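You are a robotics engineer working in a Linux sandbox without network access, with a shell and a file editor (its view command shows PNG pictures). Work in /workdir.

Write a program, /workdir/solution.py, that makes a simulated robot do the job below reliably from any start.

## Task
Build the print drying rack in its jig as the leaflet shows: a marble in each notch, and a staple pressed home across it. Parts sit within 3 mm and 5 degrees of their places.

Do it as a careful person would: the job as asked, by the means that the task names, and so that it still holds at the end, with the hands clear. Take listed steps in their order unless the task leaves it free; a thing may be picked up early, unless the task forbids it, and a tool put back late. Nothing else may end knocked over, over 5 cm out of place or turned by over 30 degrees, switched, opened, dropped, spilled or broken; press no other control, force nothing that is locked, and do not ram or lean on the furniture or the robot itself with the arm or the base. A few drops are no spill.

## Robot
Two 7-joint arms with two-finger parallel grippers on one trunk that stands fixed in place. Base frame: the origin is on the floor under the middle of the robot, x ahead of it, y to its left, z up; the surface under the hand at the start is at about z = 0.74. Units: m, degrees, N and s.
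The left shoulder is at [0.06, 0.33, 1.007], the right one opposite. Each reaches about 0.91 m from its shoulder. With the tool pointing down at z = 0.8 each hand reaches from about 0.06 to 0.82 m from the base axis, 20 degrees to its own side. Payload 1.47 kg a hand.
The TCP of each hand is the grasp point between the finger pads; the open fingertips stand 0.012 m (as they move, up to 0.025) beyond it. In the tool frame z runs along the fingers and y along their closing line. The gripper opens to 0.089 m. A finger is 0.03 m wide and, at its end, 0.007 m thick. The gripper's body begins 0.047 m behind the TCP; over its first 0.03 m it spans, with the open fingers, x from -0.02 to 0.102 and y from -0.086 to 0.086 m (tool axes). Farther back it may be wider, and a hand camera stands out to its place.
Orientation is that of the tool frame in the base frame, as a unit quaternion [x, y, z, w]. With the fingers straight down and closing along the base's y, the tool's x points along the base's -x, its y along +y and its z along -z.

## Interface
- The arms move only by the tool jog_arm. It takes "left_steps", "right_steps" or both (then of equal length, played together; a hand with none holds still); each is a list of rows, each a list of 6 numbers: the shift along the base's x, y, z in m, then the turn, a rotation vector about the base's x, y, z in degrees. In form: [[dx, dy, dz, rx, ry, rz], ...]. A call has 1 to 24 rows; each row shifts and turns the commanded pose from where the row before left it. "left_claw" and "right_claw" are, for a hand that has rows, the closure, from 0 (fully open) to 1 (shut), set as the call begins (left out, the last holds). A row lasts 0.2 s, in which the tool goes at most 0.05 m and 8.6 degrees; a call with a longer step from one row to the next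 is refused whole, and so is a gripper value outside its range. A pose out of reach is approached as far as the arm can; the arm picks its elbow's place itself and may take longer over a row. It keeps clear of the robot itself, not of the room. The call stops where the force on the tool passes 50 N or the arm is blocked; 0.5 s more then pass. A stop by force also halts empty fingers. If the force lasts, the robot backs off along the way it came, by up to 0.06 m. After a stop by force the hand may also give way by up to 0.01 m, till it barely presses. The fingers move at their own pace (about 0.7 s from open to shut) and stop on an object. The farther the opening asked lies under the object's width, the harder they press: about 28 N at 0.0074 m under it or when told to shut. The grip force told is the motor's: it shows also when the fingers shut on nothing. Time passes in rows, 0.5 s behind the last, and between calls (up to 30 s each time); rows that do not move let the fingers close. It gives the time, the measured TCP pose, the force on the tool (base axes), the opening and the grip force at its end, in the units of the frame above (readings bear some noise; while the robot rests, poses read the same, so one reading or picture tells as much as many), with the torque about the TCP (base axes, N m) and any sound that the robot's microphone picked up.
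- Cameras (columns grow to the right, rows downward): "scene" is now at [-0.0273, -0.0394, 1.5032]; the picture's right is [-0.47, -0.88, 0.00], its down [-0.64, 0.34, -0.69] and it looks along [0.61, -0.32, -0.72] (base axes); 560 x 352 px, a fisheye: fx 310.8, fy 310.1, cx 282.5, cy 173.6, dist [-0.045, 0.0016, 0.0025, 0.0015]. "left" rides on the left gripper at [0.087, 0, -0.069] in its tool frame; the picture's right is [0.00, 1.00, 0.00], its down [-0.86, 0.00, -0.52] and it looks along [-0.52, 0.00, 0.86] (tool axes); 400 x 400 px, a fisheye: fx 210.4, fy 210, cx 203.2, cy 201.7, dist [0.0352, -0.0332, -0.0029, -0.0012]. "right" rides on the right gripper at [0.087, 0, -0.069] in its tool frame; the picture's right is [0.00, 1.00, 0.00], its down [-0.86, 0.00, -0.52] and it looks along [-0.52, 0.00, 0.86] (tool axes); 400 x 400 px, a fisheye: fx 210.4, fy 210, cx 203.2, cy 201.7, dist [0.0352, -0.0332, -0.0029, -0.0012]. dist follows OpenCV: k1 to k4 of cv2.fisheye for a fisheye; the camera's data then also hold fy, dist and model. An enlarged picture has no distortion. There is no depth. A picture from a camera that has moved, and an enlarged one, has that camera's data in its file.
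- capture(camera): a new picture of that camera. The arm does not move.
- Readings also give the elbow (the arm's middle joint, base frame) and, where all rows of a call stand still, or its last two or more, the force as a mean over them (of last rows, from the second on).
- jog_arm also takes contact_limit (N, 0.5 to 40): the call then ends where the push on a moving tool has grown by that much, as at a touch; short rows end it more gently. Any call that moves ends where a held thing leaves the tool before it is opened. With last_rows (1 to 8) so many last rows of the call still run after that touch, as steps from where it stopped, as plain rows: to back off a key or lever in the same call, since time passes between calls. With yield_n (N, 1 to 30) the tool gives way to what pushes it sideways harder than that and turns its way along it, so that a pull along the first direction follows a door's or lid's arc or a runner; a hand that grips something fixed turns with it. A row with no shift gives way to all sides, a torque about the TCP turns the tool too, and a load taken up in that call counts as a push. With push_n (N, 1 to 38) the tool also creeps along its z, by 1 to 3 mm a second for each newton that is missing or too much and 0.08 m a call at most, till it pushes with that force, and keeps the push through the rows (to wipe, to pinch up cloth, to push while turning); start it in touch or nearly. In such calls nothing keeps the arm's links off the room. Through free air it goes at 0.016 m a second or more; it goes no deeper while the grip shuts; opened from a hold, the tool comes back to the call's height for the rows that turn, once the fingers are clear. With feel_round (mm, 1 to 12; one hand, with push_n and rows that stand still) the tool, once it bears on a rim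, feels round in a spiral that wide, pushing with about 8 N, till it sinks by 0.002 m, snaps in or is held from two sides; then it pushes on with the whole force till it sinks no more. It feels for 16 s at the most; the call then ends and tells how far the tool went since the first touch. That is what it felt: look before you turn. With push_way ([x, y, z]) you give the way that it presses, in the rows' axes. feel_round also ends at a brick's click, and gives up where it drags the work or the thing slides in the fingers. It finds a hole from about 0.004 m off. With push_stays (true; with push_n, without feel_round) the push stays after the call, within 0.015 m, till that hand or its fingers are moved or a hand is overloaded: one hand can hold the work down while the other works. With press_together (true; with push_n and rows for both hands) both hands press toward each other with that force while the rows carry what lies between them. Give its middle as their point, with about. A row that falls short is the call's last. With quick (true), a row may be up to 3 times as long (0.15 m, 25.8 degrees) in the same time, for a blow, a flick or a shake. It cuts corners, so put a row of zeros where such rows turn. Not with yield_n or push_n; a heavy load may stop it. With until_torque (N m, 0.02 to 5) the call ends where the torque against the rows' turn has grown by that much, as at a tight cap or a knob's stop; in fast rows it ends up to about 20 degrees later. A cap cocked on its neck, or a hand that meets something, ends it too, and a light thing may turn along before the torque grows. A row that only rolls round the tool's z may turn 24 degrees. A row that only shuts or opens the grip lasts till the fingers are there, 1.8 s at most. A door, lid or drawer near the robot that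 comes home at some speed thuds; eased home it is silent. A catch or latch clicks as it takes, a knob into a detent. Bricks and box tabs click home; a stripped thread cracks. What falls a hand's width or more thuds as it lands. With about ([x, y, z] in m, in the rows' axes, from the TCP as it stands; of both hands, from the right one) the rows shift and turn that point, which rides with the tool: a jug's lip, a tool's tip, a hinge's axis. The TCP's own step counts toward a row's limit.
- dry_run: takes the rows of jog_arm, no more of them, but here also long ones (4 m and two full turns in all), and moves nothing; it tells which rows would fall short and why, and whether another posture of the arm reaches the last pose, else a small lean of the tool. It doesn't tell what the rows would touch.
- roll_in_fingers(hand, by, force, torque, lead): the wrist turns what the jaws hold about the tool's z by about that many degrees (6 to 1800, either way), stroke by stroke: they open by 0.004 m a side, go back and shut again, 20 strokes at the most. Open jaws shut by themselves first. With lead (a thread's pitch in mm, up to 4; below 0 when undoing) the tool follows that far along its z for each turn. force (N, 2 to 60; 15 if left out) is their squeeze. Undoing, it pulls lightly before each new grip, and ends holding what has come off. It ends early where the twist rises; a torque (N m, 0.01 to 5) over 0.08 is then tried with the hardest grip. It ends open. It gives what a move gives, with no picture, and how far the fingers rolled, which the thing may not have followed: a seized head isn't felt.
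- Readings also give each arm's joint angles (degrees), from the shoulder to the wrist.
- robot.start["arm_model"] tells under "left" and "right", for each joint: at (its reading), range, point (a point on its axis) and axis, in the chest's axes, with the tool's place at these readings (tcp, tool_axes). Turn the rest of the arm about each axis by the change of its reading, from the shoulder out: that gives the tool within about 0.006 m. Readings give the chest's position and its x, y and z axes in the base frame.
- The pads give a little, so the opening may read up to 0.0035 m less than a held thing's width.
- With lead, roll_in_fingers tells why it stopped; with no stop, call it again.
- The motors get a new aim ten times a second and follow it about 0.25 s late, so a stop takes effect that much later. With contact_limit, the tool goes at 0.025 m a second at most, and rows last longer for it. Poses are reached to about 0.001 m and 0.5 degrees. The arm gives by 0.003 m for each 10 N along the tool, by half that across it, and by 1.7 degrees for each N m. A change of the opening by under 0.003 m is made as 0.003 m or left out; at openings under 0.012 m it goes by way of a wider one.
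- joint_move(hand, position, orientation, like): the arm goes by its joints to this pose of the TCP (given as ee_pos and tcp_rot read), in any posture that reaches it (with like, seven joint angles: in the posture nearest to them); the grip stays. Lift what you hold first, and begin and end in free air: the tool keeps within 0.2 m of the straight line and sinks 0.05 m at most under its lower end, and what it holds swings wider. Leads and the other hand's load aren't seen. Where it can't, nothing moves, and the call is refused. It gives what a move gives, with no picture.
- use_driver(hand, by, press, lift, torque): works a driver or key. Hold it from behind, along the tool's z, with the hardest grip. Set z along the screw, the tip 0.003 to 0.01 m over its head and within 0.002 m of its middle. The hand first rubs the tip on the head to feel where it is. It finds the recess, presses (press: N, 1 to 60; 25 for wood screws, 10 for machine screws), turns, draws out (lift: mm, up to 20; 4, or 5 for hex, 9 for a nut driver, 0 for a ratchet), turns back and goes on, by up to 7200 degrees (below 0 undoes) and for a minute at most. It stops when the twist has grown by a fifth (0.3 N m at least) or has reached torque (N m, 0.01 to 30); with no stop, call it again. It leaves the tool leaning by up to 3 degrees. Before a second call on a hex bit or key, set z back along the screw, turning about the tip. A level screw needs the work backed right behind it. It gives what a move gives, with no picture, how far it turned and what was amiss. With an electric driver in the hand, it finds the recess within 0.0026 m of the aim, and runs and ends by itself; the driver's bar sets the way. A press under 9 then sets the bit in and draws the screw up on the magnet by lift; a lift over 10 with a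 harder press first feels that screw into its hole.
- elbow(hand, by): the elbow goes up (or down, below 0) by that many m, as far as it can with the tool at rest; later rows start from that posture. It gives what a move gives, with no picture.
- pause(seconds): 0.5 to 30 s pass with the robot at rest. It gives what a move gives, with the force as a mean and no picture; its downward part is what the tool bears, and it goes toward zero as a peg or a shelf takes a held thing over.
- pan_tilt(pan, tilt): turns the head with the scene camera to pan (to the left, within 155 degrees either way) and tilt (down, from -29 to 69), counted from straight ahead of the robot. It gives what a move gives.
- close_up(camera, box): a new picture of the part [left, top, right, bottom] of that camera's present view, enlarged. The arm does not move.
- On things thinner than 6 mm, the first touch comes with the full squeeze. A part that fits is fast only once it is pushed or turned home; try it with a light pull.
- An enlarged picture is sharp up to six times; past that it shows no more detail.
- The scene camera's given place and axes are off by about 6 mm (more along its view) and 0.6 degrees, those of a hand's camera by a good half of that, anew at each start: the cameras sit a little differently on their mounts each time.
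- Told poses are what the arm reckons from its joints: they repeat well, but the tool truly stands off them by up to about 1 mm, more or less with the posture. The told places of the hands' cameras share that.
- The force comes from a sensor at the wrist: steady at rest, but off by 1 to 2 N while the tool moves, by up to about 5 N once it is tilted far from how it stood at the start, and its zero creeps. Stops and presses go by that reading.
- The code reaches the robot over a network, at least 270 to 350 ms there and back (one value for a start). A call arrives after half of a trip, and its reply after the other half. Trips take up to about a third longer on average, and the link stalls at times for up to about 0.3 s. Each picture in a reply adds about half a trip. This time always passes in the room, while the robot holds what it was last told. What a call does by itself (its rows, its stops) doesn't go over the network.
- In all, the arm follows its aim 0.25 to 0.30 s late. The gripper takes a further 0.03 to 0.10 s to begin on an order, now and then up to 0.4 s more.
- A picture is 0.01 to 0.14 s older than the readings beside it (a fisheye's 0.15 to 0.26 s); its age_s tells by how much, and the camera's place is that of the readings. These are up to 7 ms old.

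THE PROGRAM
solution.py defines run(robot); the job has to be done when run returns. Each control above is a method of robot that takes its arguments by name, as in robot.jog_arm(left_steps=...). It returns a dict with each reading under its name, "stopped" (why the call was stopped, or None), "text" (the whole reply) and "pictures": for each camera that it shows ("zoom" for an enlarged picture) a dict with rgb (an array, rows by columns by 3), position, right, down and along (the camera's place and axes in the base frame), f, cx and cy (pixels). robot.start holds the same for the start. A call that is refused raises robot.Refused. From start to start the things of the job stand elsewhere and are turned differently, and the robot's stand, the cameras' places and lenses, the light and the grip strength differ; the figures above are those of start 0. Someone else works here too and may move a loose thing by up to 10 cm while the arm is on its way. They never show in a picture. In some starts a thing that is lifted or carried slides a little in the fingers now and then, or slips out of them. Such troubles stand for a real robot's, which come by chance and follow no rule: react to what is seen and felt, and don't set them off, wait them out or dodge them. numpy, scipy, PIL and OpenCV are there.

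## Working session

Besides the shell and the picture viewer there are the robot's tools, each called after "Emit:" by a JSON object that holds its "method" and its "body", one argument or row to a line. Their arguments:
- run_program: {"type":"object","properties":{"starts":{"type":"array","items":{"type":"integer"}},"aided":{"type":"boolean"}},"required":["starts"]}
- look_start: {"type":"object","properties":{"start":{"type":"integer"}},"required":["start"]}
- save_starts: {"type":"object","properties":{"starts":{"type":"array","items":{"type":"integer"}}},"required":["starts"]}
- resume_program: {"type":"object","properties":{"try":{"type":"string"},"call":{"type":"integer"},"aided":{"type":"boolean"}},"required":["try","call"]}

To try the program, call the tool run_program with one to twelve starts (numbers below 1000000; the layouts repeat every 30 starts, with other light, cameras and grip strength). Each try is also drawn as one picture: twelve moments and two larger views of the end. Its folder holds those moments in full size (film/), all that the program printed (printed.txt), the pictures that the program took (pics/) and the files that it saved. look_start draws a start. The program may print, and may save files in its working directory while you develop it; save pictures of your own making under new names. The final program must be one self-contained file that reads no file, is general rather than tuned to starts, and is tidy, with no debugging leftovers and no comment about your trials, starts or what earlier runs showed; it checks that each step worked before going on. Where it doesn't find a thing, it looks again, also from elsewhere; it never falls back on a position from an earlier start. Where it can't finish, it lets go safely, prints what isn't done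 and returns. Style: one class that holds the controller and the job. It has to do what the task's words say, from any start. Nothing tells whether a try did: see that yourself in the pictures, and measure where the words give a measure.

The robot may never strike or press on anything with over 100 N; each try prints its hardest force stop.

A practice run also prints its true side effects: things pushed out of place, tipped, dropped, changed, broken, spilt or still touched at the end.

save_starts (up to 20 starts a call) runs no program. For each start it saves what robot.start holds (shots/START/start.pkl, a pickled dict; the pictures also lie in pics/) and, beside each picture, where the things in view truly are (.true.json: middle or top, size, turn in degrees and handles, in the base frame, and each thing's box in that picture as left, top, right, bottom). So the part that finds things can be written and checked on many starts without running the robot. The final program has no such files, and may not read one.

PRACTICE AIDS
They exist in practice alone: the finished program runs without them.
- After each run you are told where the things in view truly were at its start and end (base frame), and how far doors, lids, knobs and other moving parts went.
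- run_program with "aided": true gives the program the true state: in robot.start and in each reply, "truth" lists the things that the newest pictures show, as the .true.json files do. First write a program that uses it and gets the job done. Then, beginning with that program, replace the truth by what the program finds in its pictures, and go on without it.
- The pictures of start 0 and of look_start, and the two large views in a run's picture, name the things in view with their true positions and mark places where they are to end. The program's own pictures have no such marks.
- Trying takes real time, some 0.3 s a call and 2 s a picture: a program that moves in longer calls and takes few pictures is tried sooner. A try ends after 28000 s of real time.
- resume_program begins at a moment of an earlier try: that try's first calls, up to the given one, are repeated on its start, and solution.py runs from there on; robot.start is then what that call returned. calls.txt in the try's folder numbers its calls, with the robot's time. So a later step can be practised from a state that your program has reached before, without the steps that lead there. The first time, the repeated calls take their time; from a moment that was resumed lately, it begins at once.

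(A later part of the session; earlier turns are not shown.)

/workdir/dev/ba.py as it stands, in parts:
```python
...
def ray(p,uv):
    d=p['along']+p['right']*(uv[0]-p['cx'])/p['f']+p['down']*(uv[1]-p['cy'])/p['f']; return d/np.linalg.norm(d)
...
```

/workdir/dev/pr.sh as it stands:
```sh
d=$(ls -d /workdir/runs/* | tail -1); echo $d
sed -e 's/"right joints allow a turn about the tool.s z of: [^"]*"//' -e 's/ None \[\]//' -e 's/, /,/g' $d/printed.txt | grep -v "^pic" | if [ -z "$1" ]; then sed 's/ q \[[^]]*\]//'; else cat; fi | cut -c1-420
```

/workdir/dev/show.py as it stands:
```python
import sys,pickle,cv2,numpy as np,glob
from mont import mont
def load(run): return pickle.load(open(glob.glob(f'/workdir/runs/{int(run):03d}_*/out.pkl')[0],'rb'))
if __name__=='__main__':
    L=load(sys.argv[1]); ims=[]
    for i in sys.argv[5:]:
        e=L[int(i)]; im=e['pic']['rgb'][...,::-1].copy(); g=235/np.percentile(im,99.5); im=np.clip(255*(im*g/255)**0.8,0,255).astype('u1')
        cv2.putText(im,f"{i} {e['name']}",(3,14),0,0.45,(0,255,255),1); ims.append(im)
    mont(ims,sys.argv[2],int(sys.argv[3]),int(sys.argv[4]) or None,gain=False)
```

```bash
cd /workdir; bash dev/pr.sh | grep -v "^goto\|^jm\|^left\|^chest\|^head"
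```

```text
/workdir/runs/007_start3
t 211.5 [0.582,-0.2816,0.8004] [1.0,0.0,0.0,0.0] F [0.0,0.1,0.0] [0.0,-0.01,0.01] w 0.058 0.0
open [([0.582,-0.281,0.769],-90.0,0),([0.581,-0.205,0.769],-90.0,0),([0.59,-0.005,0.757],-90.0,0)] [([0.668,-0.122,0.75],-127.0,0),([0.574,-0.276,0.763],100.0,85)] [([0.585,-0.205,0.762],-90.0,0)]
t 213.8 [0.5816,-0.281,0.8119] [1.0,0.0,0.0,0.0] F [-0.2,-0.2,0.1] [0.03,-0.02,0.0] w 0.058 0.0
t 215.7 [0.5816,-0.281,0.8119] [1.0,0.0,0.0,0.0] F [-0.2,-0.1,0.2] [0.01,-0.03,0.0] w 0.028 0.0
t 218.6 [0.5818,-0.281,0.8047] [1.0,0.0,-0.001,0.0] F [-0.2,0.2,0.1] [-0.05,-0.02,0.01] w 0.028 0.0 stopped in row 10 (right hand): the force on the tool changed by as much as was asked; the commanded pose now lies on the row's line,as far along as the tool got []
t 220.1 [0.5822,-0.2809,0.8044] [1.0,0.0,0.001,0.0] F [-0.2,0.1,3.2] [-0.04,-0.02,0.01] w 0.028 0.0
t 221.6 [0.5824,-0.2811,0.8042] [1.0,0.0,0.001,-0.001] F [-1.8,0.1,6.8] [-0.03,0.02,0.03] w 0.028 0.0
t 223.2 [0.5822,-0.2811,0.803] [1.0,0.0,0.001,0.0] F [-2.7,0.2,8.1] [-0.06,0.08,0.02] w 0.028 0.7 None [,'heard: snap']
t 224.7 [0.5822,-0.2812,0.8028] [1.0,0.0,0.001,-0.001] F [-4.1,0.3,11.7] [-0.05,0.09,0.02] w 0.0284 0.0
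t 226.2 [0.5822,-0.2813,0.8027] [1.0,0.0,0.001,-0.001] F [-6.0,0.5,15.9] [-0.07,0.16,0.03] w 0.0284 1.7
t 227.7 [0.5823,-0.2814,0.8026] [1.0,0.0,0.001,-0.002] F [-7.9,0.5,20.1] [-0.04,0.22,0.05] w 0.0288 2.6
t 230.0 [0.5838,-0.2814,0.8023] [1.0,-0.002,0.003,0.0] F [-8.7,-0.8,25.4] [-0.09,0.29,0.02] w 0.0292 8.5
t 231.5 [0.5839,-0.2814,0.8028] [1.0,-0.002,0.002,0.0] F [-9.5,0.2,27.4] [-0.03,0.3,-0.01] w 0.026 3.6
t 233.0 [0.5839,-0.2816,0.8027] [1.0,-0.002,0.002,-0.001] F [-11.5,0.4,31.5] [-0.02,0.35,-0.01] w 0.0264 4.7
t 234.5 [0.5839,-0.2816,0.8026] [1.0,-0.002,0.003,-0.001] F [-11.7,0.2,34.8] [0.01,0.36,-0.02] w 0.0264 5.8
t 236.0 [0.584,-0.2816,0.8025] [1.0,-0.002,0.003,-0.002] F [-13.7,0.3,38.9] [0.0,0.41,-0.03] w 0.0268 6.6
t 238.1 [0.586,-0.2818,0.7997] [1.0,-0.003,0.005,-0.003] F [-9.7,0.1,37.8] [0.0,0.31,0.02] w 0.0328 12.6
pressed [([0.583,-0.281,0.768],-90.0,0),([0.582,-0.205,0.769],-90.0,0),([0.59,-0.005,0.757],-90.0,0)] [([0.668,-0.122,0.75],-127.0,0),([0.575,-0.276,0.763],100.0,85)] [([0.586,-0.205,0.762],-90.0,0)]
t 241.9 [0.5812,-0.2809,0.8062] [1.0,-0.002,0.003,-0.002] F [0.0,-0.3,-0.1] [0.04,0.01,0.0] w 0.0284 0.1 stopped in row 13 (right hand): the held thing left the tool; the commanded pose is now the measured one []
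t 244.1 [0.5814,-0.2808,0.8062] [1.0,-0.002,0.003,-0.002] F [0.2,-0.2,-0.1] [0.04,0.02,0.0] w 0.0584 0.0
up [([0.582,-0.281,0.768],-90.0,0),([0.582,-0.205,0.769],-90.0,0),([0.59,-0.005,0.757],-90.0,0)] [([0.668,-0.122,0.75],-127.0,0),([0.575,-0.276,0.763],101.0,83)] [([0.585,-0.205,0.762],-90.0,0)]
t 247.4 [0.582,-0.205,0.8154] [1.0,-0.002,0.003,-0.002] F [0.0,0.1,-0.1] [-0.01,-0.01,0.0] w 0.0584 0.0
t 249.3 [0.5821,-0.2051,0.8153] [1.0,-0.002,-0.002,0.002] F [0.1,-0.2,0.0] [0.03,0.02,0.01] w 0.0284 0.1
t 251.4 [0.5822,-0.205,0.8052] [1.0,0.003,0.003,-0.002] F [0.1,-0.4,-0.2] [0.06,0.01,0.01] w 0.0284 0.0
t 254.4 [0.5851,-0.2052,0.8026] [1.0,0.003,0.003,-0.003] F [-14.4,-2.0,38.1] [-0.1,0.44,-0.02] w 0.0268 6.3 None [,'heard: snap']
t: 254.4
right_ee_pos: [0.5851,-0.2052,0.8026]
right_tcp_rot: [1.0,0.003,0.003,-0.003]
right_wrist_force: [-14.4,-2.0,38.1]
right_mean force: [-11.81,-1.55,30.38]
right_wrist_torque: [-0.1,0.44,-0.02]
right_width: 0.0268
right_grip_force: 6.3
right_joint angles: [-122.4,-37.5,130.2,109.7,37.7,50.3,-12.1]
right_elbow: [0.2038,-0.1779,1.2189]
right joints allow a turn about the tool's z of: [200.0,-180.0]
heard: snap
t 255.9 [0.5852,-0.2052,0.8026] [1.0,0.003,0.003,-0.003] F [-14.3,-2.0,38.0] [-0.1,0.44,-0.01] w 0.0268 5.8
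pressed [([0.582,-0.205,0.768],-90.0,0),([0.59,-0.005,0.757],-90.0,0)] [([0.668,-0.122,0.75],-127.0,0),([0.576,-0.2,0.763],-129.0,21),([0.575,-0.276,0.763],100.0,84)] [([0.585,-0.205,0.762],-90.0,0)]
t 259.9 [0.5836,-0.2038,0.8035] [1.0,0.004,0.003,-0.004] F [-0.2,0.9,0.8] [-0.05,-0.01,0.01] w 0.028 0.0 stopped in row 10 (right hand): the held thing left the tool; the commanded pose is now the measured one []
t 262.1 [0.5836,-0.2039,0.8035] [1.0,0.004,0.003,-0.004] F [-0.1,0.3,-0.1] [-0.04,-0.02,0.01] w 0.058 0.2
up [([0.582,-0.205,0.768],-90.0,0),([0.59,-0.005,0.757],-90.0,0)] [([0.668,-0.122,0.75],-127.0,0),([0.576,-0.2,0.763],-129.0,21),([0.575,-0.276,0.763],100.0,84)] [([0.585,-0.205,0.762],-90.0,0)]
```

```bash
cd /workdir/dev
python3 - <<'E'
from ba import *
L=load(6); e=L[6]; p=e['pic']; R=Rot.from_quat(e['state']['right_tcp_rot']).as_matrix(); t=np.array(e['state']['right_ee_pos'])
def tool(uv,y):
    uv=(np.array(uv)-(960,0))/1.2; o=R.T@(p['position']-t); d=R.T@ray(p,uv); return ((o+d*(y-o[1])/d[1])*1e3).round()
for n,uv,y in [('box',(1126,190),-.02),('box',(1199,186),-.02),('box',(1133,227),-.02),('box far',(1198,170),.02),('cam',(1249,415),-.012),('cam',(1277,392),-.012),('cam',(1252,359),-.012),('cam',(1224,386),-.012),('tip',(1393,232),-.022),('tip',(1396,272),-.022),('flange',(1030,222),0),('flange',(1050,349),0),('conn',(1053,320),-.05)]: print(n,tool(uv,y))
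e=L[9]; p=e['pic']; R=Rot.from_quat(e['state']['right_tcp_rot']).as_matrix(); t=np.array(e['state']['right_ee_pos'])
def tool(uv,x):
    uv=(np.array(uv)-(480,480))/1.2; o=R.T@(p['position']-t); d=R.T@ray(p,uv); return ((o+d*(x-o[0])/d[0])*1e3).round()
for n,uv,x in [('knuckle',(639,549),.005),('knuckle',(711,903),-.005),('step',(818,612),.009),('tipout',(846,622),.016),('tip',(866,808),-.016),('step',(842,819),-.009),('pivot',(738,638),-.012),('joint',(692,600),-.01)]: print(n,tool(uv,x))
E
```

```text
box [ -59.  -20. -120.]
box [-58. -20. -83.]
box [ -38.  -20. -122.]
box far [-57.  20. -85.]
cam [108. -12. -88.]
cam [ 94. -12. -66.]
cam [ 64. -12. -77.]
cam [ 81. -12. -99.]
tip [-17. -22.  25.]
tip [ 11. -22.  24.]
flange [ -41.   -0. -176.]
flange [  39.    0. -192.]
conn [  -2.  -50. -168.]
knuckle [  5.  84. -60.]
knuckle [ -5. -81. -61.]
step [ 9. 51.  9.]
tipout [16. 44. 22.]
tip [-16. -37.  18.]
step [ -9. -44.   7.]
pivot [-12.  49. -28.]
joint [-10.  66. -44.]
```

```bash
cd /workdir && ls && ls dev runs && cat dev/base.py dev/base2.py
```

```text
dev
pics
runs
shots
solution.py
start0
dev:
a.png
arm.py
b.png
ba.py
ba2.py
base.py
base2.py
e1.py
e2.py
e3.py
e4.py
kin.py
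m0.png
m12.png
m18.png
m24.png
m4.npy
m6.png
mont.py
pr.sh
show.py
truth.py

runs:
003_start0
004_start3
005_start3
006_start3
007_start3
import numpy as np, pickle, math
from scipy.spatial.transform import Rotation as Rot
np.set_printoptions(precision=4,suppress=True,linewidth=200)
DOWN=np.diag([-1.,1,-1])
def Rz(d): return Rot.from_euler('z',d,degrees=True).as_matrix()
def Ry(d): return Rot.from_euler('y',d,degrees=True).as_matrix()
def Rx(d): return Rot.from_euler('x',d,degrees=True).as_matrix()
def proj(p,X):
    d=np.asarray(X)-p['position']; x=d@p['right'];y=d@p['down'];z=d@p['along']
    if 'dist' not in p: return np.stack([p['cx']+p['f']*x/z,p['cy']+p['f']*y/z],-1)
    r=np.hypot(x,y)+1e-12; th=np.arctan2(r,z); k=p['dist']; td=th*(1+k[0]*th**2+k[1]*th**4+k[2]*th**6+k[3]*th**8)
    return np.stack([p['cx']+p['f']*td*x/r,p['cy']+p['fy']*td*y/r],-1)
class B:
    def __init__(s,robot,yaw=None):
        s.r=robot; s.s=dict(robot.start); s.log=[]; s.cams={'right':dict(f=210.4,fy=210.,cx=203.2,cy=201.7,dist=[0.0352,-0.0332,-0.0029,-0.0012])}
        s.cams['left']=s.cams['right']
        s.yaw={'right':0. if yaw is None else yaw,'left':0.}
    def pos(s,h='right'): return np.array(s.s[h+'_ee_pos'])
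    def rot(s,h='right'): return Rot.from_quat(s.s[h+'_tcp_rot']).as_matrix()
    def jog(s,rows,h='right',claw=None,**k):
        a={h+'_steps':[[float(v) for v in r] for r in rows]}
        if claw is not None: a[h+'_claw']=float(claw)
        r=s.r.jog_arm(**a,**k); s.s.update(r); s.last=r
        s.show(r,h); return r
    def show(s,r,h='right'):
        extra=[l for l in r['text'].split('\n') if not l.startswith(('stopped','left_','right_','chest','head','t:'))]
        print('t',r['t'],r[h+'_ee_pos'],r[h+'_tcp_rot'],'F',r[h+'_wrist_force'],r[h+'_wrist_torque'],'w',r[h+'_width'],r[h+'_grip_force'],'q',r[h+'_joint angles'],r['stopped'],extra)
    def goto(s,p,yaw=None,lean=(0,0,0),h='right',claw=None,v=0.04,still=1,**k):
        if yaw is None: yaw=s.yaw[h]
        p0=s.pos(h); R0=s.rot(h); y0=s.yaw[h]
        l0=Rot.from_matrix(R0@(Rz(y0)@DOWN).T).as_rotvec(degrees=True); l1=np.array(lean,float)
        p=np.array(p,float)
        n=max(1,math.ceil(np.linalg.norm(p-p0)/v),math.ceil((abs(yaw-y0)+np.linalg.norm(l1-l0))/8))
        Rs=[Rot.from_rotvec(l0+(l1-l0)*i/n,degrees=True).as_matrix()@Rz(y0+(yaw-y0)*i/n)@DOWN for i in range(n+1)]
        rows=[list((p-p0)/n)+list(Rot.from_matrix(Rs[i+1]@Rs[i].T).as_rotvec(degrees=True)) for i in range(n)]+[[0]*6]*still
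        print('goto',h,p,yaw,lean)
        for i in range(0,len(rows),24):
            r=s.jog(rows[i:i+24],h,claw,**k)
            if r['stopped']: break
        s.yaw[h]=yaw
        return r
    def grip(s,w,h='right',n=4): return s.jog([[0]*6]*n,h,claw=np.clip(1-w/0.089,0,1))
    def cam(s,h):
        R=s.rot(h); c=dict(s.cams[h]); c.update(position=s.pos(h)+R@[0.0875,0,-0.069],right=R[:,1],down=R@[-.856,0,-.517],along=R@[-.517,0,.856]); return c
    def keep(s,r,c,name):
        p=r['pictures'].get('zoom') or r['pictures'][c]
        s.log.append(dict(name=name,cam=c,pic=p,state={k:v for k,v in s.s.items() if k not in('pictures','text','truth')},truth=r.get('truth')))
        print('pic',len(s.log)-1,name,c,p['position'],p['f'])
        s.truth=r.get('truth')
        return p
    def cap(s,c='right',name=''):
        p=s.keep(s.r.capture(camera=c),c,name)
        if c=='scene': s.scene=p
        return p
    def box(s,b,c='right',name=''): return s.keep(s.r.close_up(camera=c,box=[int(v) for v in b]),c,name)
    def zoom(s,X,rad,c='right',name=''):
        cam=s.scene if c=='scene' else s.cam(c)
        u=proj(cam,X); r=cam['f']*rad/np.linalg.norm(np.array(X)-cam['position'])
        W,H=(560,352) if c=='scene' else (400,400)
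        return s.box([max(0,u[0]-r),max(0,u[1]-r),min(W,u[0]+r),min(H,u[1]+r)],c,name)
    def things(s,w):
        T=s.truth if isinstance(s.truth,list) else s.truth['things']
        return [(t['centre'],t['yaw'],t['tilt']) for t in T if w in t['name']]
    def save(s): pickle.dump(s.log,open('out.pkl','wb'))
def run(robot):
    b=B(robot,globals().get('YAW0'))
    try: main(b)
    finally: b.save()
def fk(M,q,chest=np.array([0,0,1.007])):
    R=np.eye(3); t=np.zeros(3); P=[];A=[]
    ax=np.array(M['axis']); ax/=np.linalg.norm(ax,axis=1)[:,None]
    rs=Rot.from_rotvec(ax*np.radians(np.array(q)-M['at'])[:,None]).as_matrix()
    for p,a,r in zip(np.array(M['point']),ax,rs):
        P.append(R@p+t+chest); A.append(R@a)
        t=t+R@(p-r@p); R=R@r
    return np.array(P),np.array(A),R@M['tcp']+t+chest,R@np.array(M['tool_axes']).T
def ik(M,p,R,sw=22,yaw=90):
    from scipy.optimize import least_squares
    def res(q):
        P,A,t,Rt=fk(M,q); d=P[4]-P[0]; d/=np.linalg.norm(d); l=np.cross([0,0,1],d); l/=np.linalg.norm(l); u=np.cross(d,l); e=P[3]-P[0]
        return np.r_[(t-p)*1e3,Rot.from_matrix(Rt@R.T).as_rotvec(degrees=True)*3,(np.degrees(np.arctan2(e@l,e@u))-sw)*.3]
    lo,hi=np.array(M['range']).T
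    r=least_squares(res,[-90,-25,75,120,25,60,np.clip(160-yaw,-160,160)],bounds=(lo+3,hi-3))
    return r.x,r.fun
def jm(s,p,yaw,lean=(0,0,0),sw=22):
    R=Rot.from_rotvec(lean,degrees=True).as_matrix()@Rz(yaw)@DOWN
    q,f=ik(s.r.start['arm_model']['right'],np.array(p),R,sw,yaw)
    print('jm',p,yaw,lean,q.round(1),np.abs(f).max().round(2))
    r=s.r.joint_move(hand='right',position=[float(v) for v in p],orientation=list(map(float,Rot.from_matrix(R).as_quat())),like=list(map(float,q)))
    s.s.update(r); s.show(r); s.yaw['right']=yaw; return r
B.jm=jm
```

```bash
cd /workdir && cat dev/truth.py dev/mont.py dev/show.py dev/ba.py dev/pr.sh; ls shots/0 shots/0/pics; cat shots/0/pics/*scene*.true.json
```

```text
import json,glob,pickle
def truth(i):
    d={}
    for f in glob.glob(f'/workdir/shots/{i}/pics/*.true.json'):
        for t in json.load(open(f))['things']:
            d[t['name']+str(t.get('centre'))]=t
    return list(d.values())
def start(i): return pickle.load(open(f'/workdir/shots/{i}/start.pkl','rb'))
import sys,cv2,numpy as np
def mont(files,out,cols=3,size=None,gain=True):
    ims=[]
    for f in files:
        im=cv2.imread(f) if isinstance(f,str) else f
        if size: im=cv2.resize(im,(size,int(size*im.shape[0]/im.shape[1])),interpolation=cv2.INTER_CUBIC)
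        if gain:
            g=235/max(1,np.percentile(im,99.5)); im=np.clip(im*g,0,255).astype(np.uint8)
        im=np.ascontiguousarray(im)
        if isinstance(f,str): cv2.putText(im,f.split('/')[-1][:-4],(3,14),0,0.45,(0,255,255),1)
        ims.append(im)
    h=max(i.shape[0] for i in ims); w=max(i.shape[1] for i in ims)
    rows=(len(ims)+cols-1)//cols
    M=np.zeros((h*rows,w*min(cols,len(ims)),3),np.uint8)
    for k,i in enumerate(ims): M[k//cols*h:k//cols*h+i.shape[0],k%cols*w:k%cols*w+i.shape[1]]=i
    cv2.imwrite(out,M)
if __name__=='__main__':
    mont(sys.argv[4:],sys.argv[1],int(sys.argv[2]),int(sys.argv[3]) or None)
import sys,pickle,cv2,numpy as np,glob
from mont import mont
def load(run): return pickle.load(open(glob.glob(f'/workdir/runs/{int(run):03d}_*/out.pkl')[0],'rb'))
if __name__=='__main__':
    L=load(sys.argv[1]); ims=[]
    for i in sys.argv[5:]:
        e=L[int(i)]; im=e['pic']['rgb'][...,::-1].copy(); g=235/np.percentile(im,99.5); im=np.clip(255*(im*g/255)**0.8,0,255).astype('u1')
        cv2.putText(im,f"{i} {e['name']}",(3,14),0,0.45,(0,255,255),1); ims.append(im)
    mont(ims,sys.argv[2],int(sys.argv[3]),int(sys.argv[4]) or None,gain=False)
import numpy as np,cv2
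from show import load
from base import *
from scipy.optimize import least_squares
def corr(p,m):
    A=np.stack([p['right'],p['down'],p['along']],1); U,_,V=np.linalg.svd(A); A=U@V
    q=dict(p); q['position']=p['position']+A@m[:3]; A=A@Rot.from_rotvec(m[3:6]).as_matrix()
    q['right'],q['down'],q['along']=A.T
    if len(m)>6: q['f']=p['f']*(1+m[6])
    return q
def ray(p,uv):
    d=p['along']+p['right']*(uv[0]-p['cx'])/p['f']+p['down']*(uv[1]-p['cy'])/p['f']; return d/np.linalg.norm(d)
def onz(p,uv,z):
    d=ray(p,uv); return p['position']+d*(z-p['position'][2])/d[2]
def hole(p,uv,r=14):
    g=p['rgb'][...,0].astype('f4'); x,y=int(uv[0]),int(uv[1]); x0,y0=max(0,x-r),max(0,y-r)
    w=g[y0:y+r+1,x0:x+r+1]; w=cv2.resize(w,None,fx=8,fy=8,interpolation=cv2.INTER_CUBIC)
    bg=np.percentile(w,70); m=(w<bg*0.7).astype('u1')
    cs=[c for c in cv2.findContours(m,0,1)[0] if cv2.pointPolygonTest(c,((uv[0]-x0+.5)*8,(uv[1]-y0+.5)*8),False)>0]
    e=cv2.fitEllipse(cs[0])
    return np.array([x0+(e[0][0]+.5)/8-.5,y0+(e[0][1]+.5)/8-.5]),max(e[1])/8
def corner(p,uv):
    g=p['rgb'].astype('f4').mean(2); c=cv2.cornerSubPix(g,np.array([[uv]],'f4'),(5,5),(1,1),(3,30,0.01))[0,0]
    return c if np.linalg.norm(c-uv)<2.5 else np.array(uv)
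def solve(L,obs,z0=0.766,m0=None):
    names=sorted({n for i,n,uv,w in obs if sum(o[1]==n for o in obs)>1})
    O=[o for o in obs if o[1] in names]
    X0=[next(onz(L[i]['pic'],uv,z0) for i,n,uv,w in O if n==k) for k in names]
    def res(x):
        m=x[:7] if m0 is None else m0
        C={i:corr(L[i]['pic'],m) for i in {o[0] for o in O}}; X=x[7:].reshape(-1,3)
        return np.concatenate([w*(proj(C[i],X[names.index(n)])-uv)/C[i]['f']*np.linalg.norm(X[names.index(n)]-C[i]['position'])*1e3 for i,n,uv,w in O]+[x[:3]*30,x[3:6]*10,x[6:7]*100,[(np.median(X[:,2])-z0)*1e3*(m0 is None)]])
    r=least_squares(res,np.r_[np.zeros(7),np.ravel(X0)],x_scale=1e-3)
    print('mount',r.x[:3]*1e3,np.degrees(r.x[3:6]),r.x[6],'rms mm',np.sqrt(np.mean(r.fun**2)))
    return r.x[:7],dict(zip(names,r.x[7:].reshape(-1,3))),r.fun,O
if __name__=='__main__':
    L=load(4)
    D={3:((0,0),dict(A=(104,53),B=(365,34),E1=(160,104),H6=(251,161),H5=(259,368),H4=(262,455),BW3=(185,204),MS3=(350,279),BS3=(200,339),MT3=(346,330))),
    4:((480,0),dict(H5=(738,31),H4=(741,193),H3=(746,389),BW=(677,233),MS=(836,304),BS=(688,361),MT=(831,352),fMT=(814,336))),
    6:((960,0),dict(H2=(1261,27),H1=(1262,321),BW1=(1160,86),MS1=(1403,195),BS1=(1172,279),MT1=(1395,268),C=(1116,421),D=(1382,409),E0=(1164,379))),
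    32:((480,960),dict(H4=(605,1193),H3=(879,1179),MS=(748,1045),MT=(829,1041),BW=(656,1273),BS=(826,1263),fMS=(745,1011),fMT=(805,1008),fBW=(688,1214),fBS=(806,1208))),
    33:((960,960),dict(H3=(1090,1228),H4=(1359,1216),BS=(1132,1138),BW=(1321,1129),MT=(1152,1339),MS=(1221,1336),fMT=(1167,1276),fMS=(1217,1274))),
    35:((1440,960),dict(H3=(1676,1079),H4=(1690,1333),MT=(1533,1141),BS=(1779,1128),MS=(1543,1212),BW=(1778,1295),fMS=(1559,1172),fBW=(1764,1242))),
    30:((0,960),dict(H5=(42,1238),H4=(155,1232),H3=(351,1221),H2=(467,1215),MS=(257,1107),MT=(315,1104),BW=(191,1299),BS=(313,1292),fBS=(299,1271),fBW=(206,1276)))}
    obs=[]
    for i,(o,d) in D.items():
        p=L[i]['pic']
        for n,uv in d.items():
            uv=(np.array(uv)-o+.5)/1.2-.5
            if n[0]=='H':
                u0=uv; uv,dia=hole(p,uv); print((uv-u0).round(1),i,n,'dia',round(dia/p['f']*((onz(p,uv,.766)-p['position'])@p['along'])*1e3,2),end='; ')
            elif n[0] not in 'Ef': uv=corner(p,uv)
            obs.append((i,n,uv,1 if n[0]=='H' else .6))
    m,X,f,O=solve(L,obs)
    zt=np.mean([X[k][2] for k in('H3','H4','H5','BS','BW')])
    for i,n,uv,w in obs:
        if n not in X: X[n]=onz(corr(L[i]['pic'],m),uv,zt)
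    c=np.mean([X[k] for k in 'ABCD'],0); d=X['H6']-X['H1']; yaw=np.degrees(np.arctan2(d[1],d[0])); print(c,yaw)
    for n in sorted(X): print(n,((X[n]-c)@Rz(yaw)*1e3).round(2),end='; ')
    print()
    for i in D: print(i,np.mean([f[2*k:2*k+2] for k,o in enumerate(O) if o[0]==i],0))
    np.save('m4.npy',m)
    for k,o in enumerate(O):
        if np.abs(f[2*k:2*k+2]).max()>0.3: print(o[:2],f[2*k:2*k+2])
d=$(ls -d /workdir/runs/* | tail -1); echo $d
sed -e 's/"right joints allow a turn about the tool.s z of: [^"]*"//' -e 's/ None \[\]//' -e 's/, /,/g' $d/printed.txt | grep -v "^pic" | if [ -z "$1" ]; then sed 's/ q \[[^]]*\]//'; else cat; fi | cut -c1-420
shots/0:
pics
start.pkl

shots/0/pics:
000_left.json
000_left.png
000_left.true.json
000_right.json
000_right.png
000_right.true.json
000_scene.json
000_scene.png
000_scene.true.json
{"time_s": 0.0, "things": [{"name": "notched rail", "centre": [0.437, -0.227, 0.753], "size": [0.24, 0.056, 0.026], "yaw": 58.0, "tilt": 0, "foot_top_z": [0.74, 0.766], "box": [227, 214, 311, 241]}, {"name": "blue marble", "centre": [0.646, -0.314, 0.75], "size": [0.02, 0.02, 0.02], "yaw": -158.0, "tilt": 0, "foot_top_z": [0.74, 0.76]}, {"name": "blue marble", "centre": [0.604, -0.108, 0.759], "size": [0.02, 0.02, 0.02], "yaw": -129.0, "tilt": 143, "foot_top_z": [0.742, 0.775]}, {"name": "blue marble", "centre": [0.609, -0.212, 0.759], "size": [0.02, 0.02, 0.02], "yaw": 47.0, "tilt": 0, "foot_top_z": [0.749, 0.769]}, {"name": "wire staple", "centre": [0.5, -0.005, 0.757], "size": [0.051, 0.003, 0.021], "yaw": -90.0, "tilt": 0, "foot_top_z": [0.746, 0.767]}, {"name": "wire staple", "centre": [0.545, -0.005, 0.757], "size": [0.051, 0.003, 0.021], "yaw": -90.0, "tilt": 0, "foot_top_z": [0.746, 0.767]}, {"name": "wire staple", "centre": [0.59, -0.005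, 0.757], "size": [0.051, 0.003, 0.021], "yaw": -90.0, "tilt": 0, "foot_top_z": [0.746, 0.767]}, {"name": "white sample box right front ear", "centre": [0.478, 0.187, 0.741], "handles": [[0.455, 0.191, 0.741]], "moves": "turns", "axis": [0.0, 1.0, 0.0], "pivot": [0.507, 0.186, 0.741], "now": -0.0, "shut_open": [90.0, 0.0], "box": [129, 256, 147, 281]}, {"name": "blue bundle", "centre": [0.565, 0.105, 0.748], "size": [0.222, 0.044, 0.016], "yaw": 0.0, "tilt": 0, "foot_top_z": [0.74, 0.756], "box": [141, 207, 171, 270]}, {"name": "white sample box right side", "centre": [0.565, 0.187, 0.741], "moves": "turns", "axis": [-1.0, 0.0, 0.0], "pivot": [0.565, 0.214, 0.741], "now": 0.0, "shut_open": [90.0, 0.0], "box": [123, 228, 144, 265]}, {"name": "white sample box wall top", "centre": [0.447, 0.34, 0.741], "moves": "turns", "axis": [0.0, 1.0, 0.0], "pivot": [0.451, 0.34, 0.741], "now": -0.0, "shut_open": [90.0, 0.0], "box": [60, 266, 138, 318]}, {"name": "white sample box inner wall", "centre": [0.418, 0.34, 0.741], "handles": [[0.4, 0.34, 0.741]], "moves": "turns", "axis": [0.0, 1.0, 0.0], "pivot": [0.444, 0.34, 0.741], "now": -0.0, "shut_open": [90.0, 0.0], "box": [60, 268, 142, 334]}, {"name": "white sample box front wall", "centre": [0.477, 0.34, 0.741], "moves": "turns", "axis": [0.0, 1.0, 0.0], "pivot": [0.504, 0.34, 0.741], "now": -0.0, "shut_open": [90.0, 0.0], "box": [57, 253, 139, 318]}, {"name": "white sample box right back ear", "centre": [0.653, 0.187, 0.741], "handles": [[0.676, 0.191, 0.741]], "moves": "turns", "axis": [0.0, -1.0, 0.0], "pivot": [0.624, 0.186, 0.741], "now": 0.0, "shut_open": [90.0, 0.0], "box": [121, 215, 136, 235]}, {"name": "white sample box", "centre": [0.565, 0.34, 0.741], "size": [0.253, 0.123, 0.003], "yaw": -90.0, "tilt": 0, "foot_top_z":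 [0.74, 0.743], "box": [56, 226, 134, 301]}, {"name": "drying rack leaflet", "centre": [0.798, -0.248, 0.873], "size": [0.42, 0.193, 0.265], "yaw": -96.0, "tilt": 0, "foot_top_z": [0.74, 1.005], "box": [158, 74, 292, 189]}]}
```

View /workdir/start0/pics/000_scene.png

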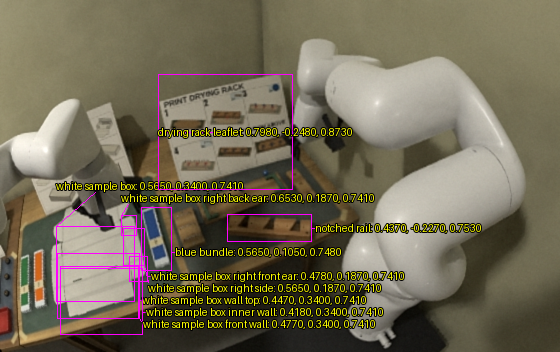

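```bash
cd /workdir/dev && python3 -c "
from show import load
for r in (4,5,6,7):
    L=load(r); print(r,[(i,e['name'],e['cam']) for i,e in enumerate(L)])
"; python3 show.py 4 a.png 4 400 0 1 2 3 4 5 6 7 8 9 10 11
```

```text
4 [(0, '', 'right'), (1, 'jig', 'right'), (2, 'rail', 'right'), (3, 'notch', 'right'), (4, 'notch', 'right'), (5, 'notch', 'right'), (6, 'railend', 'right'), (7, 'jigend', 'right'), (8, 'jigend', 'right'), (9, 'jigend obl', 'right'), (10, 'staples', 'right'), (11, 'staple', 'right'), (12, 'staple', 'right'), (13, '', 'right'), (14, 'dimples', 'right'), (15, 'dimple', 'right'), (16, 'open', 'right'), (17, 'open', 'right'), (18, 'open', 'right'), (19, 'open', 'right'), (20, 'w', 'right'), (21, 'w', 'right'), (22, 'w', 'right'), (23, 'w', 'right'), (24, 'w', 'right'), (25, 'w', 'right'), (26, 'w', 'right'), (27, 'w', 'right'), (28, 'w', 'right'), (29, 'w', 'right'), (30, 'notch0', 'right'), (31, 'rail0', 'right'), (32, 'notch0', 'right'), (33, 'notch180', 'right'), (34, 'rail180', 'right'), (35, 'notch270', 'right'), (36, 'rail270', 'right'), (37, '', 'right'), (38, '', 'right'), (39, '', 'scene')]
5 [(0, '', 'right'), (1, 'leaf', 'right'), (2, 'leaf', 'right'), (3, 'leaf', 'right'), (4, 'railgrip', 'right'), (5, 'railhover', 'right'), (6, 'railhover', 'right'), (7, 'railin', 'right'), (8, 'marblegrip', 'right'), (9, 'marblehover', 'right'), (10, 'marblein', 'right'), (11, 'marblegrip', 'right'), (12, 'marblehover', 'right'), (13, 'marblein', 'right'), (14, 'pregrip', 'right'), (15, 'grip', 'right'), (16, 'lifted', 'right'), (17, 'overmat', 'right'), (18, 'hover', 'right'), (19, '', 'scene'), (20, 'scene', 'scene'), (21, 'in', 'right')]
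6 [(0, '', 'right'), (1, '', 'right'), (2, '', 'right'), (3, 'home', 'right'), (4, 'home', 'right'), (5, '', 'left'), (6, '', 'left'), (7, '', 'left'), (8, '', 'left'), (9, '', 'left'), (10, '', 'left'), (11, 'pre', 'right'), (12, 'grip', 'right'), (13, 'lift', 'right'), (14, 'overmat', 'right'), (15, 'hover', 'right'), (16, 'in', 'right')]
7 [(0, 'open', 'right'), (1, 'pressed', 'right'), (2, 'up', 'right'), (3, 'pressed', 'right'), (4, 'up', 'right')]
```

View /workdir/dev/a.png

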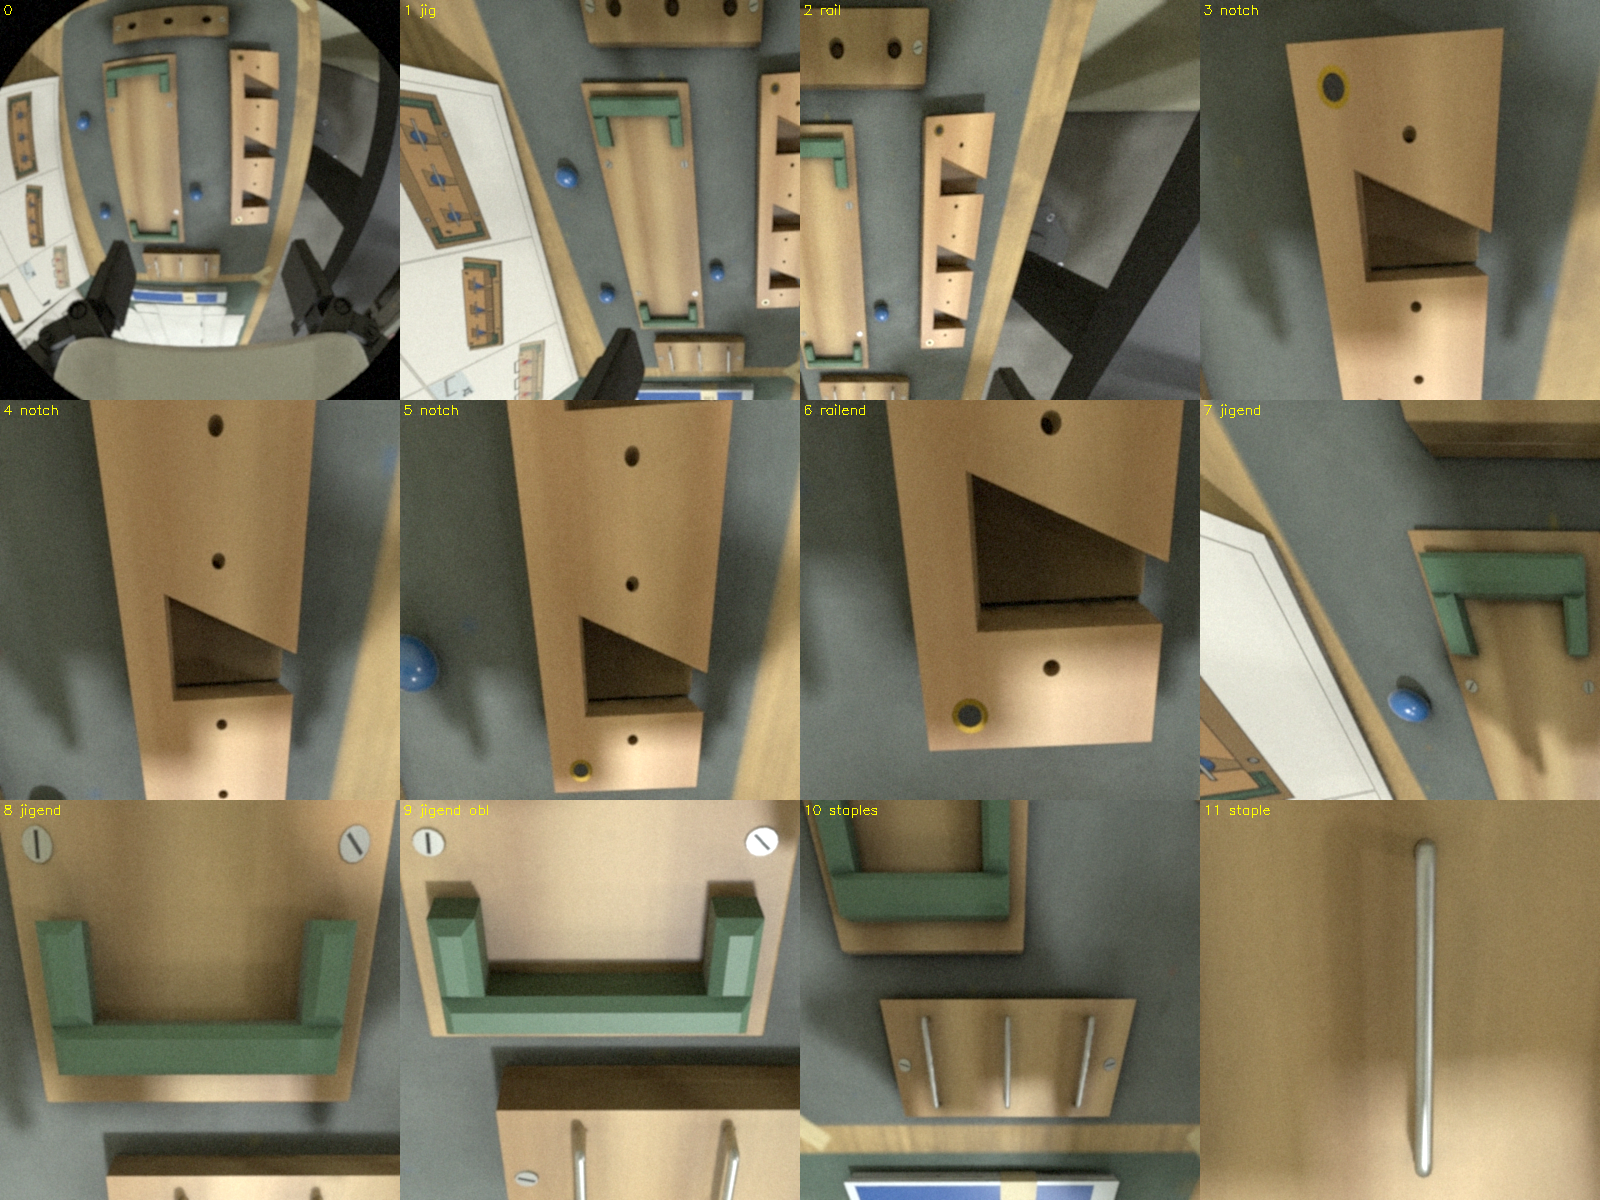

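```bash
cd /workdir/dev && python3 show.py 5 a.png 4 400 0 1 4 5 6 7 8 9 10 14 19 20; python3 show.py 6 b.png 4 400 0 3 11 12 13 14 15 16;  python3 show.py 7 c.png 4 400 0 1 2 3 4; cat e3.py e4.py
```

```text
YAW0=90.
def main(b):
    b.grip(0.012); b.goto([0.582,-0.205,0.83],90); b.cap(); print(b.things('staple'))
    b.grip(0); b.goto([0.5855,-0.205,0.815],90,v=0.01)
    for k in range(4):
        b.jog([[0,0,-0.001,0,0,0]]*(8 if k==0 else 2)+[[0]*6]*2)
    b.cap(); print(b.things('staple'))
    for k in range(8):
        r=b.jog([[0,0,-0.002,0,0,0]]+[[0]*6]*2)
        if r['right_wrist_force'][2]>36: break
    b.cap(); print(b.things('staple'))
    b.goto([0.5855,-0.205,0.83],90,v=0.01)
    b.jm([0.58,-0.205,0.82],15); b.zoom([0.582,-0.205,0.775],0.035,name='home'); print(b.things('staple'))
    b.jm([0.60,-0.205,0.84],15,(0,-20,0)); b.zoom([0.582,-0.205,0.775],0.035,name='home')
    b.jm([0.5,-0.2,0.95],180); b.grip(0.03)
    b.goto([0.42,0.17,0.97],0,(-70,0,0),h='left'); b.cap('left'); b.zoom([0.5,-0.2,1.02],0.13,'left')
    b.jm([0.5,-0.2,0.95],90); b.zoom([0.5,-0.2,1.02],0.13,'left');  b.zoom([0.5,-0.2,0.96],0.06,'left'); b.grip(0.07);  b.zoom([0.5,-0.2,0.98],0.1,'left'); b.cap('left')
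    b.goto([0.40,0.25,1.05],0,h='left')
    b.jm([0.5,-0.005,0.84],180); b.grip(0.062); b.goto([0.5,-0.005,0.7815],180,v=0.01); b.box([145,215,265,315],name='pre'); b.grip(0.04); b.box([145,215,265,315],name='grip')
    b.goto([0.5,-0.005,0.83],180,v=0.005); b.box([145,215,265,315],name='lift'); print(b.things('staple'))
    b.jm([0.47,-0.15,0.82],180); b.box([145,215,265,315],name='overmat')
    b.jm([0.582,-0.281,0.83],180); b.goto([0.582,-0.281,0.814],180,v=0.005); b.box([145,215,265,315],name='hover'); print(b.things('staple'))
    b.jog([[0,0,-0.001,0,0,0]]*14,contact_limit=15); b.jog([[0]*6]*3); b.box([145,215,265,315],name='in'); print(b.things('staple'))
YAW0=180.
def main(b):
    def look(n):
        b.box([145,215,265,315],name=n); print(n,b.things('staple'),b.things('marble'),b.things('notched'))
    b.grip(0.058); look('open'); b.goto([0.582,-0.281,0.812],180,v=0.004); b.grip(0.028)
    b.jog([[0,0,-0.001,0,0,0]]*10,contact_limit=3)
    for k in range(12):
        r=b.jog([[0,0,-0.002,0,0,0]]+[[0]*6]*2)
        if r['right_wrist_force'][2]>40: break
    look('pressed')
    b.jog([[0,0,0.002,0,0,0]]*20); b.grip(0.058); look('up')
    b.goto([0.582,-0.205,0.815],180,v=0.01); b.grip(0.028); b.goto([0.582,-0.205,0.806],180,v=0.002)
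    r=b.jog([[0]*6]*10,push_n=38); print(r['text'])
    b.jog([[0]*6]*3); look('pressed')
    b.jog([[0,0,0.002,0,0,0]]*10); b.grip(0.058); look('up')
```

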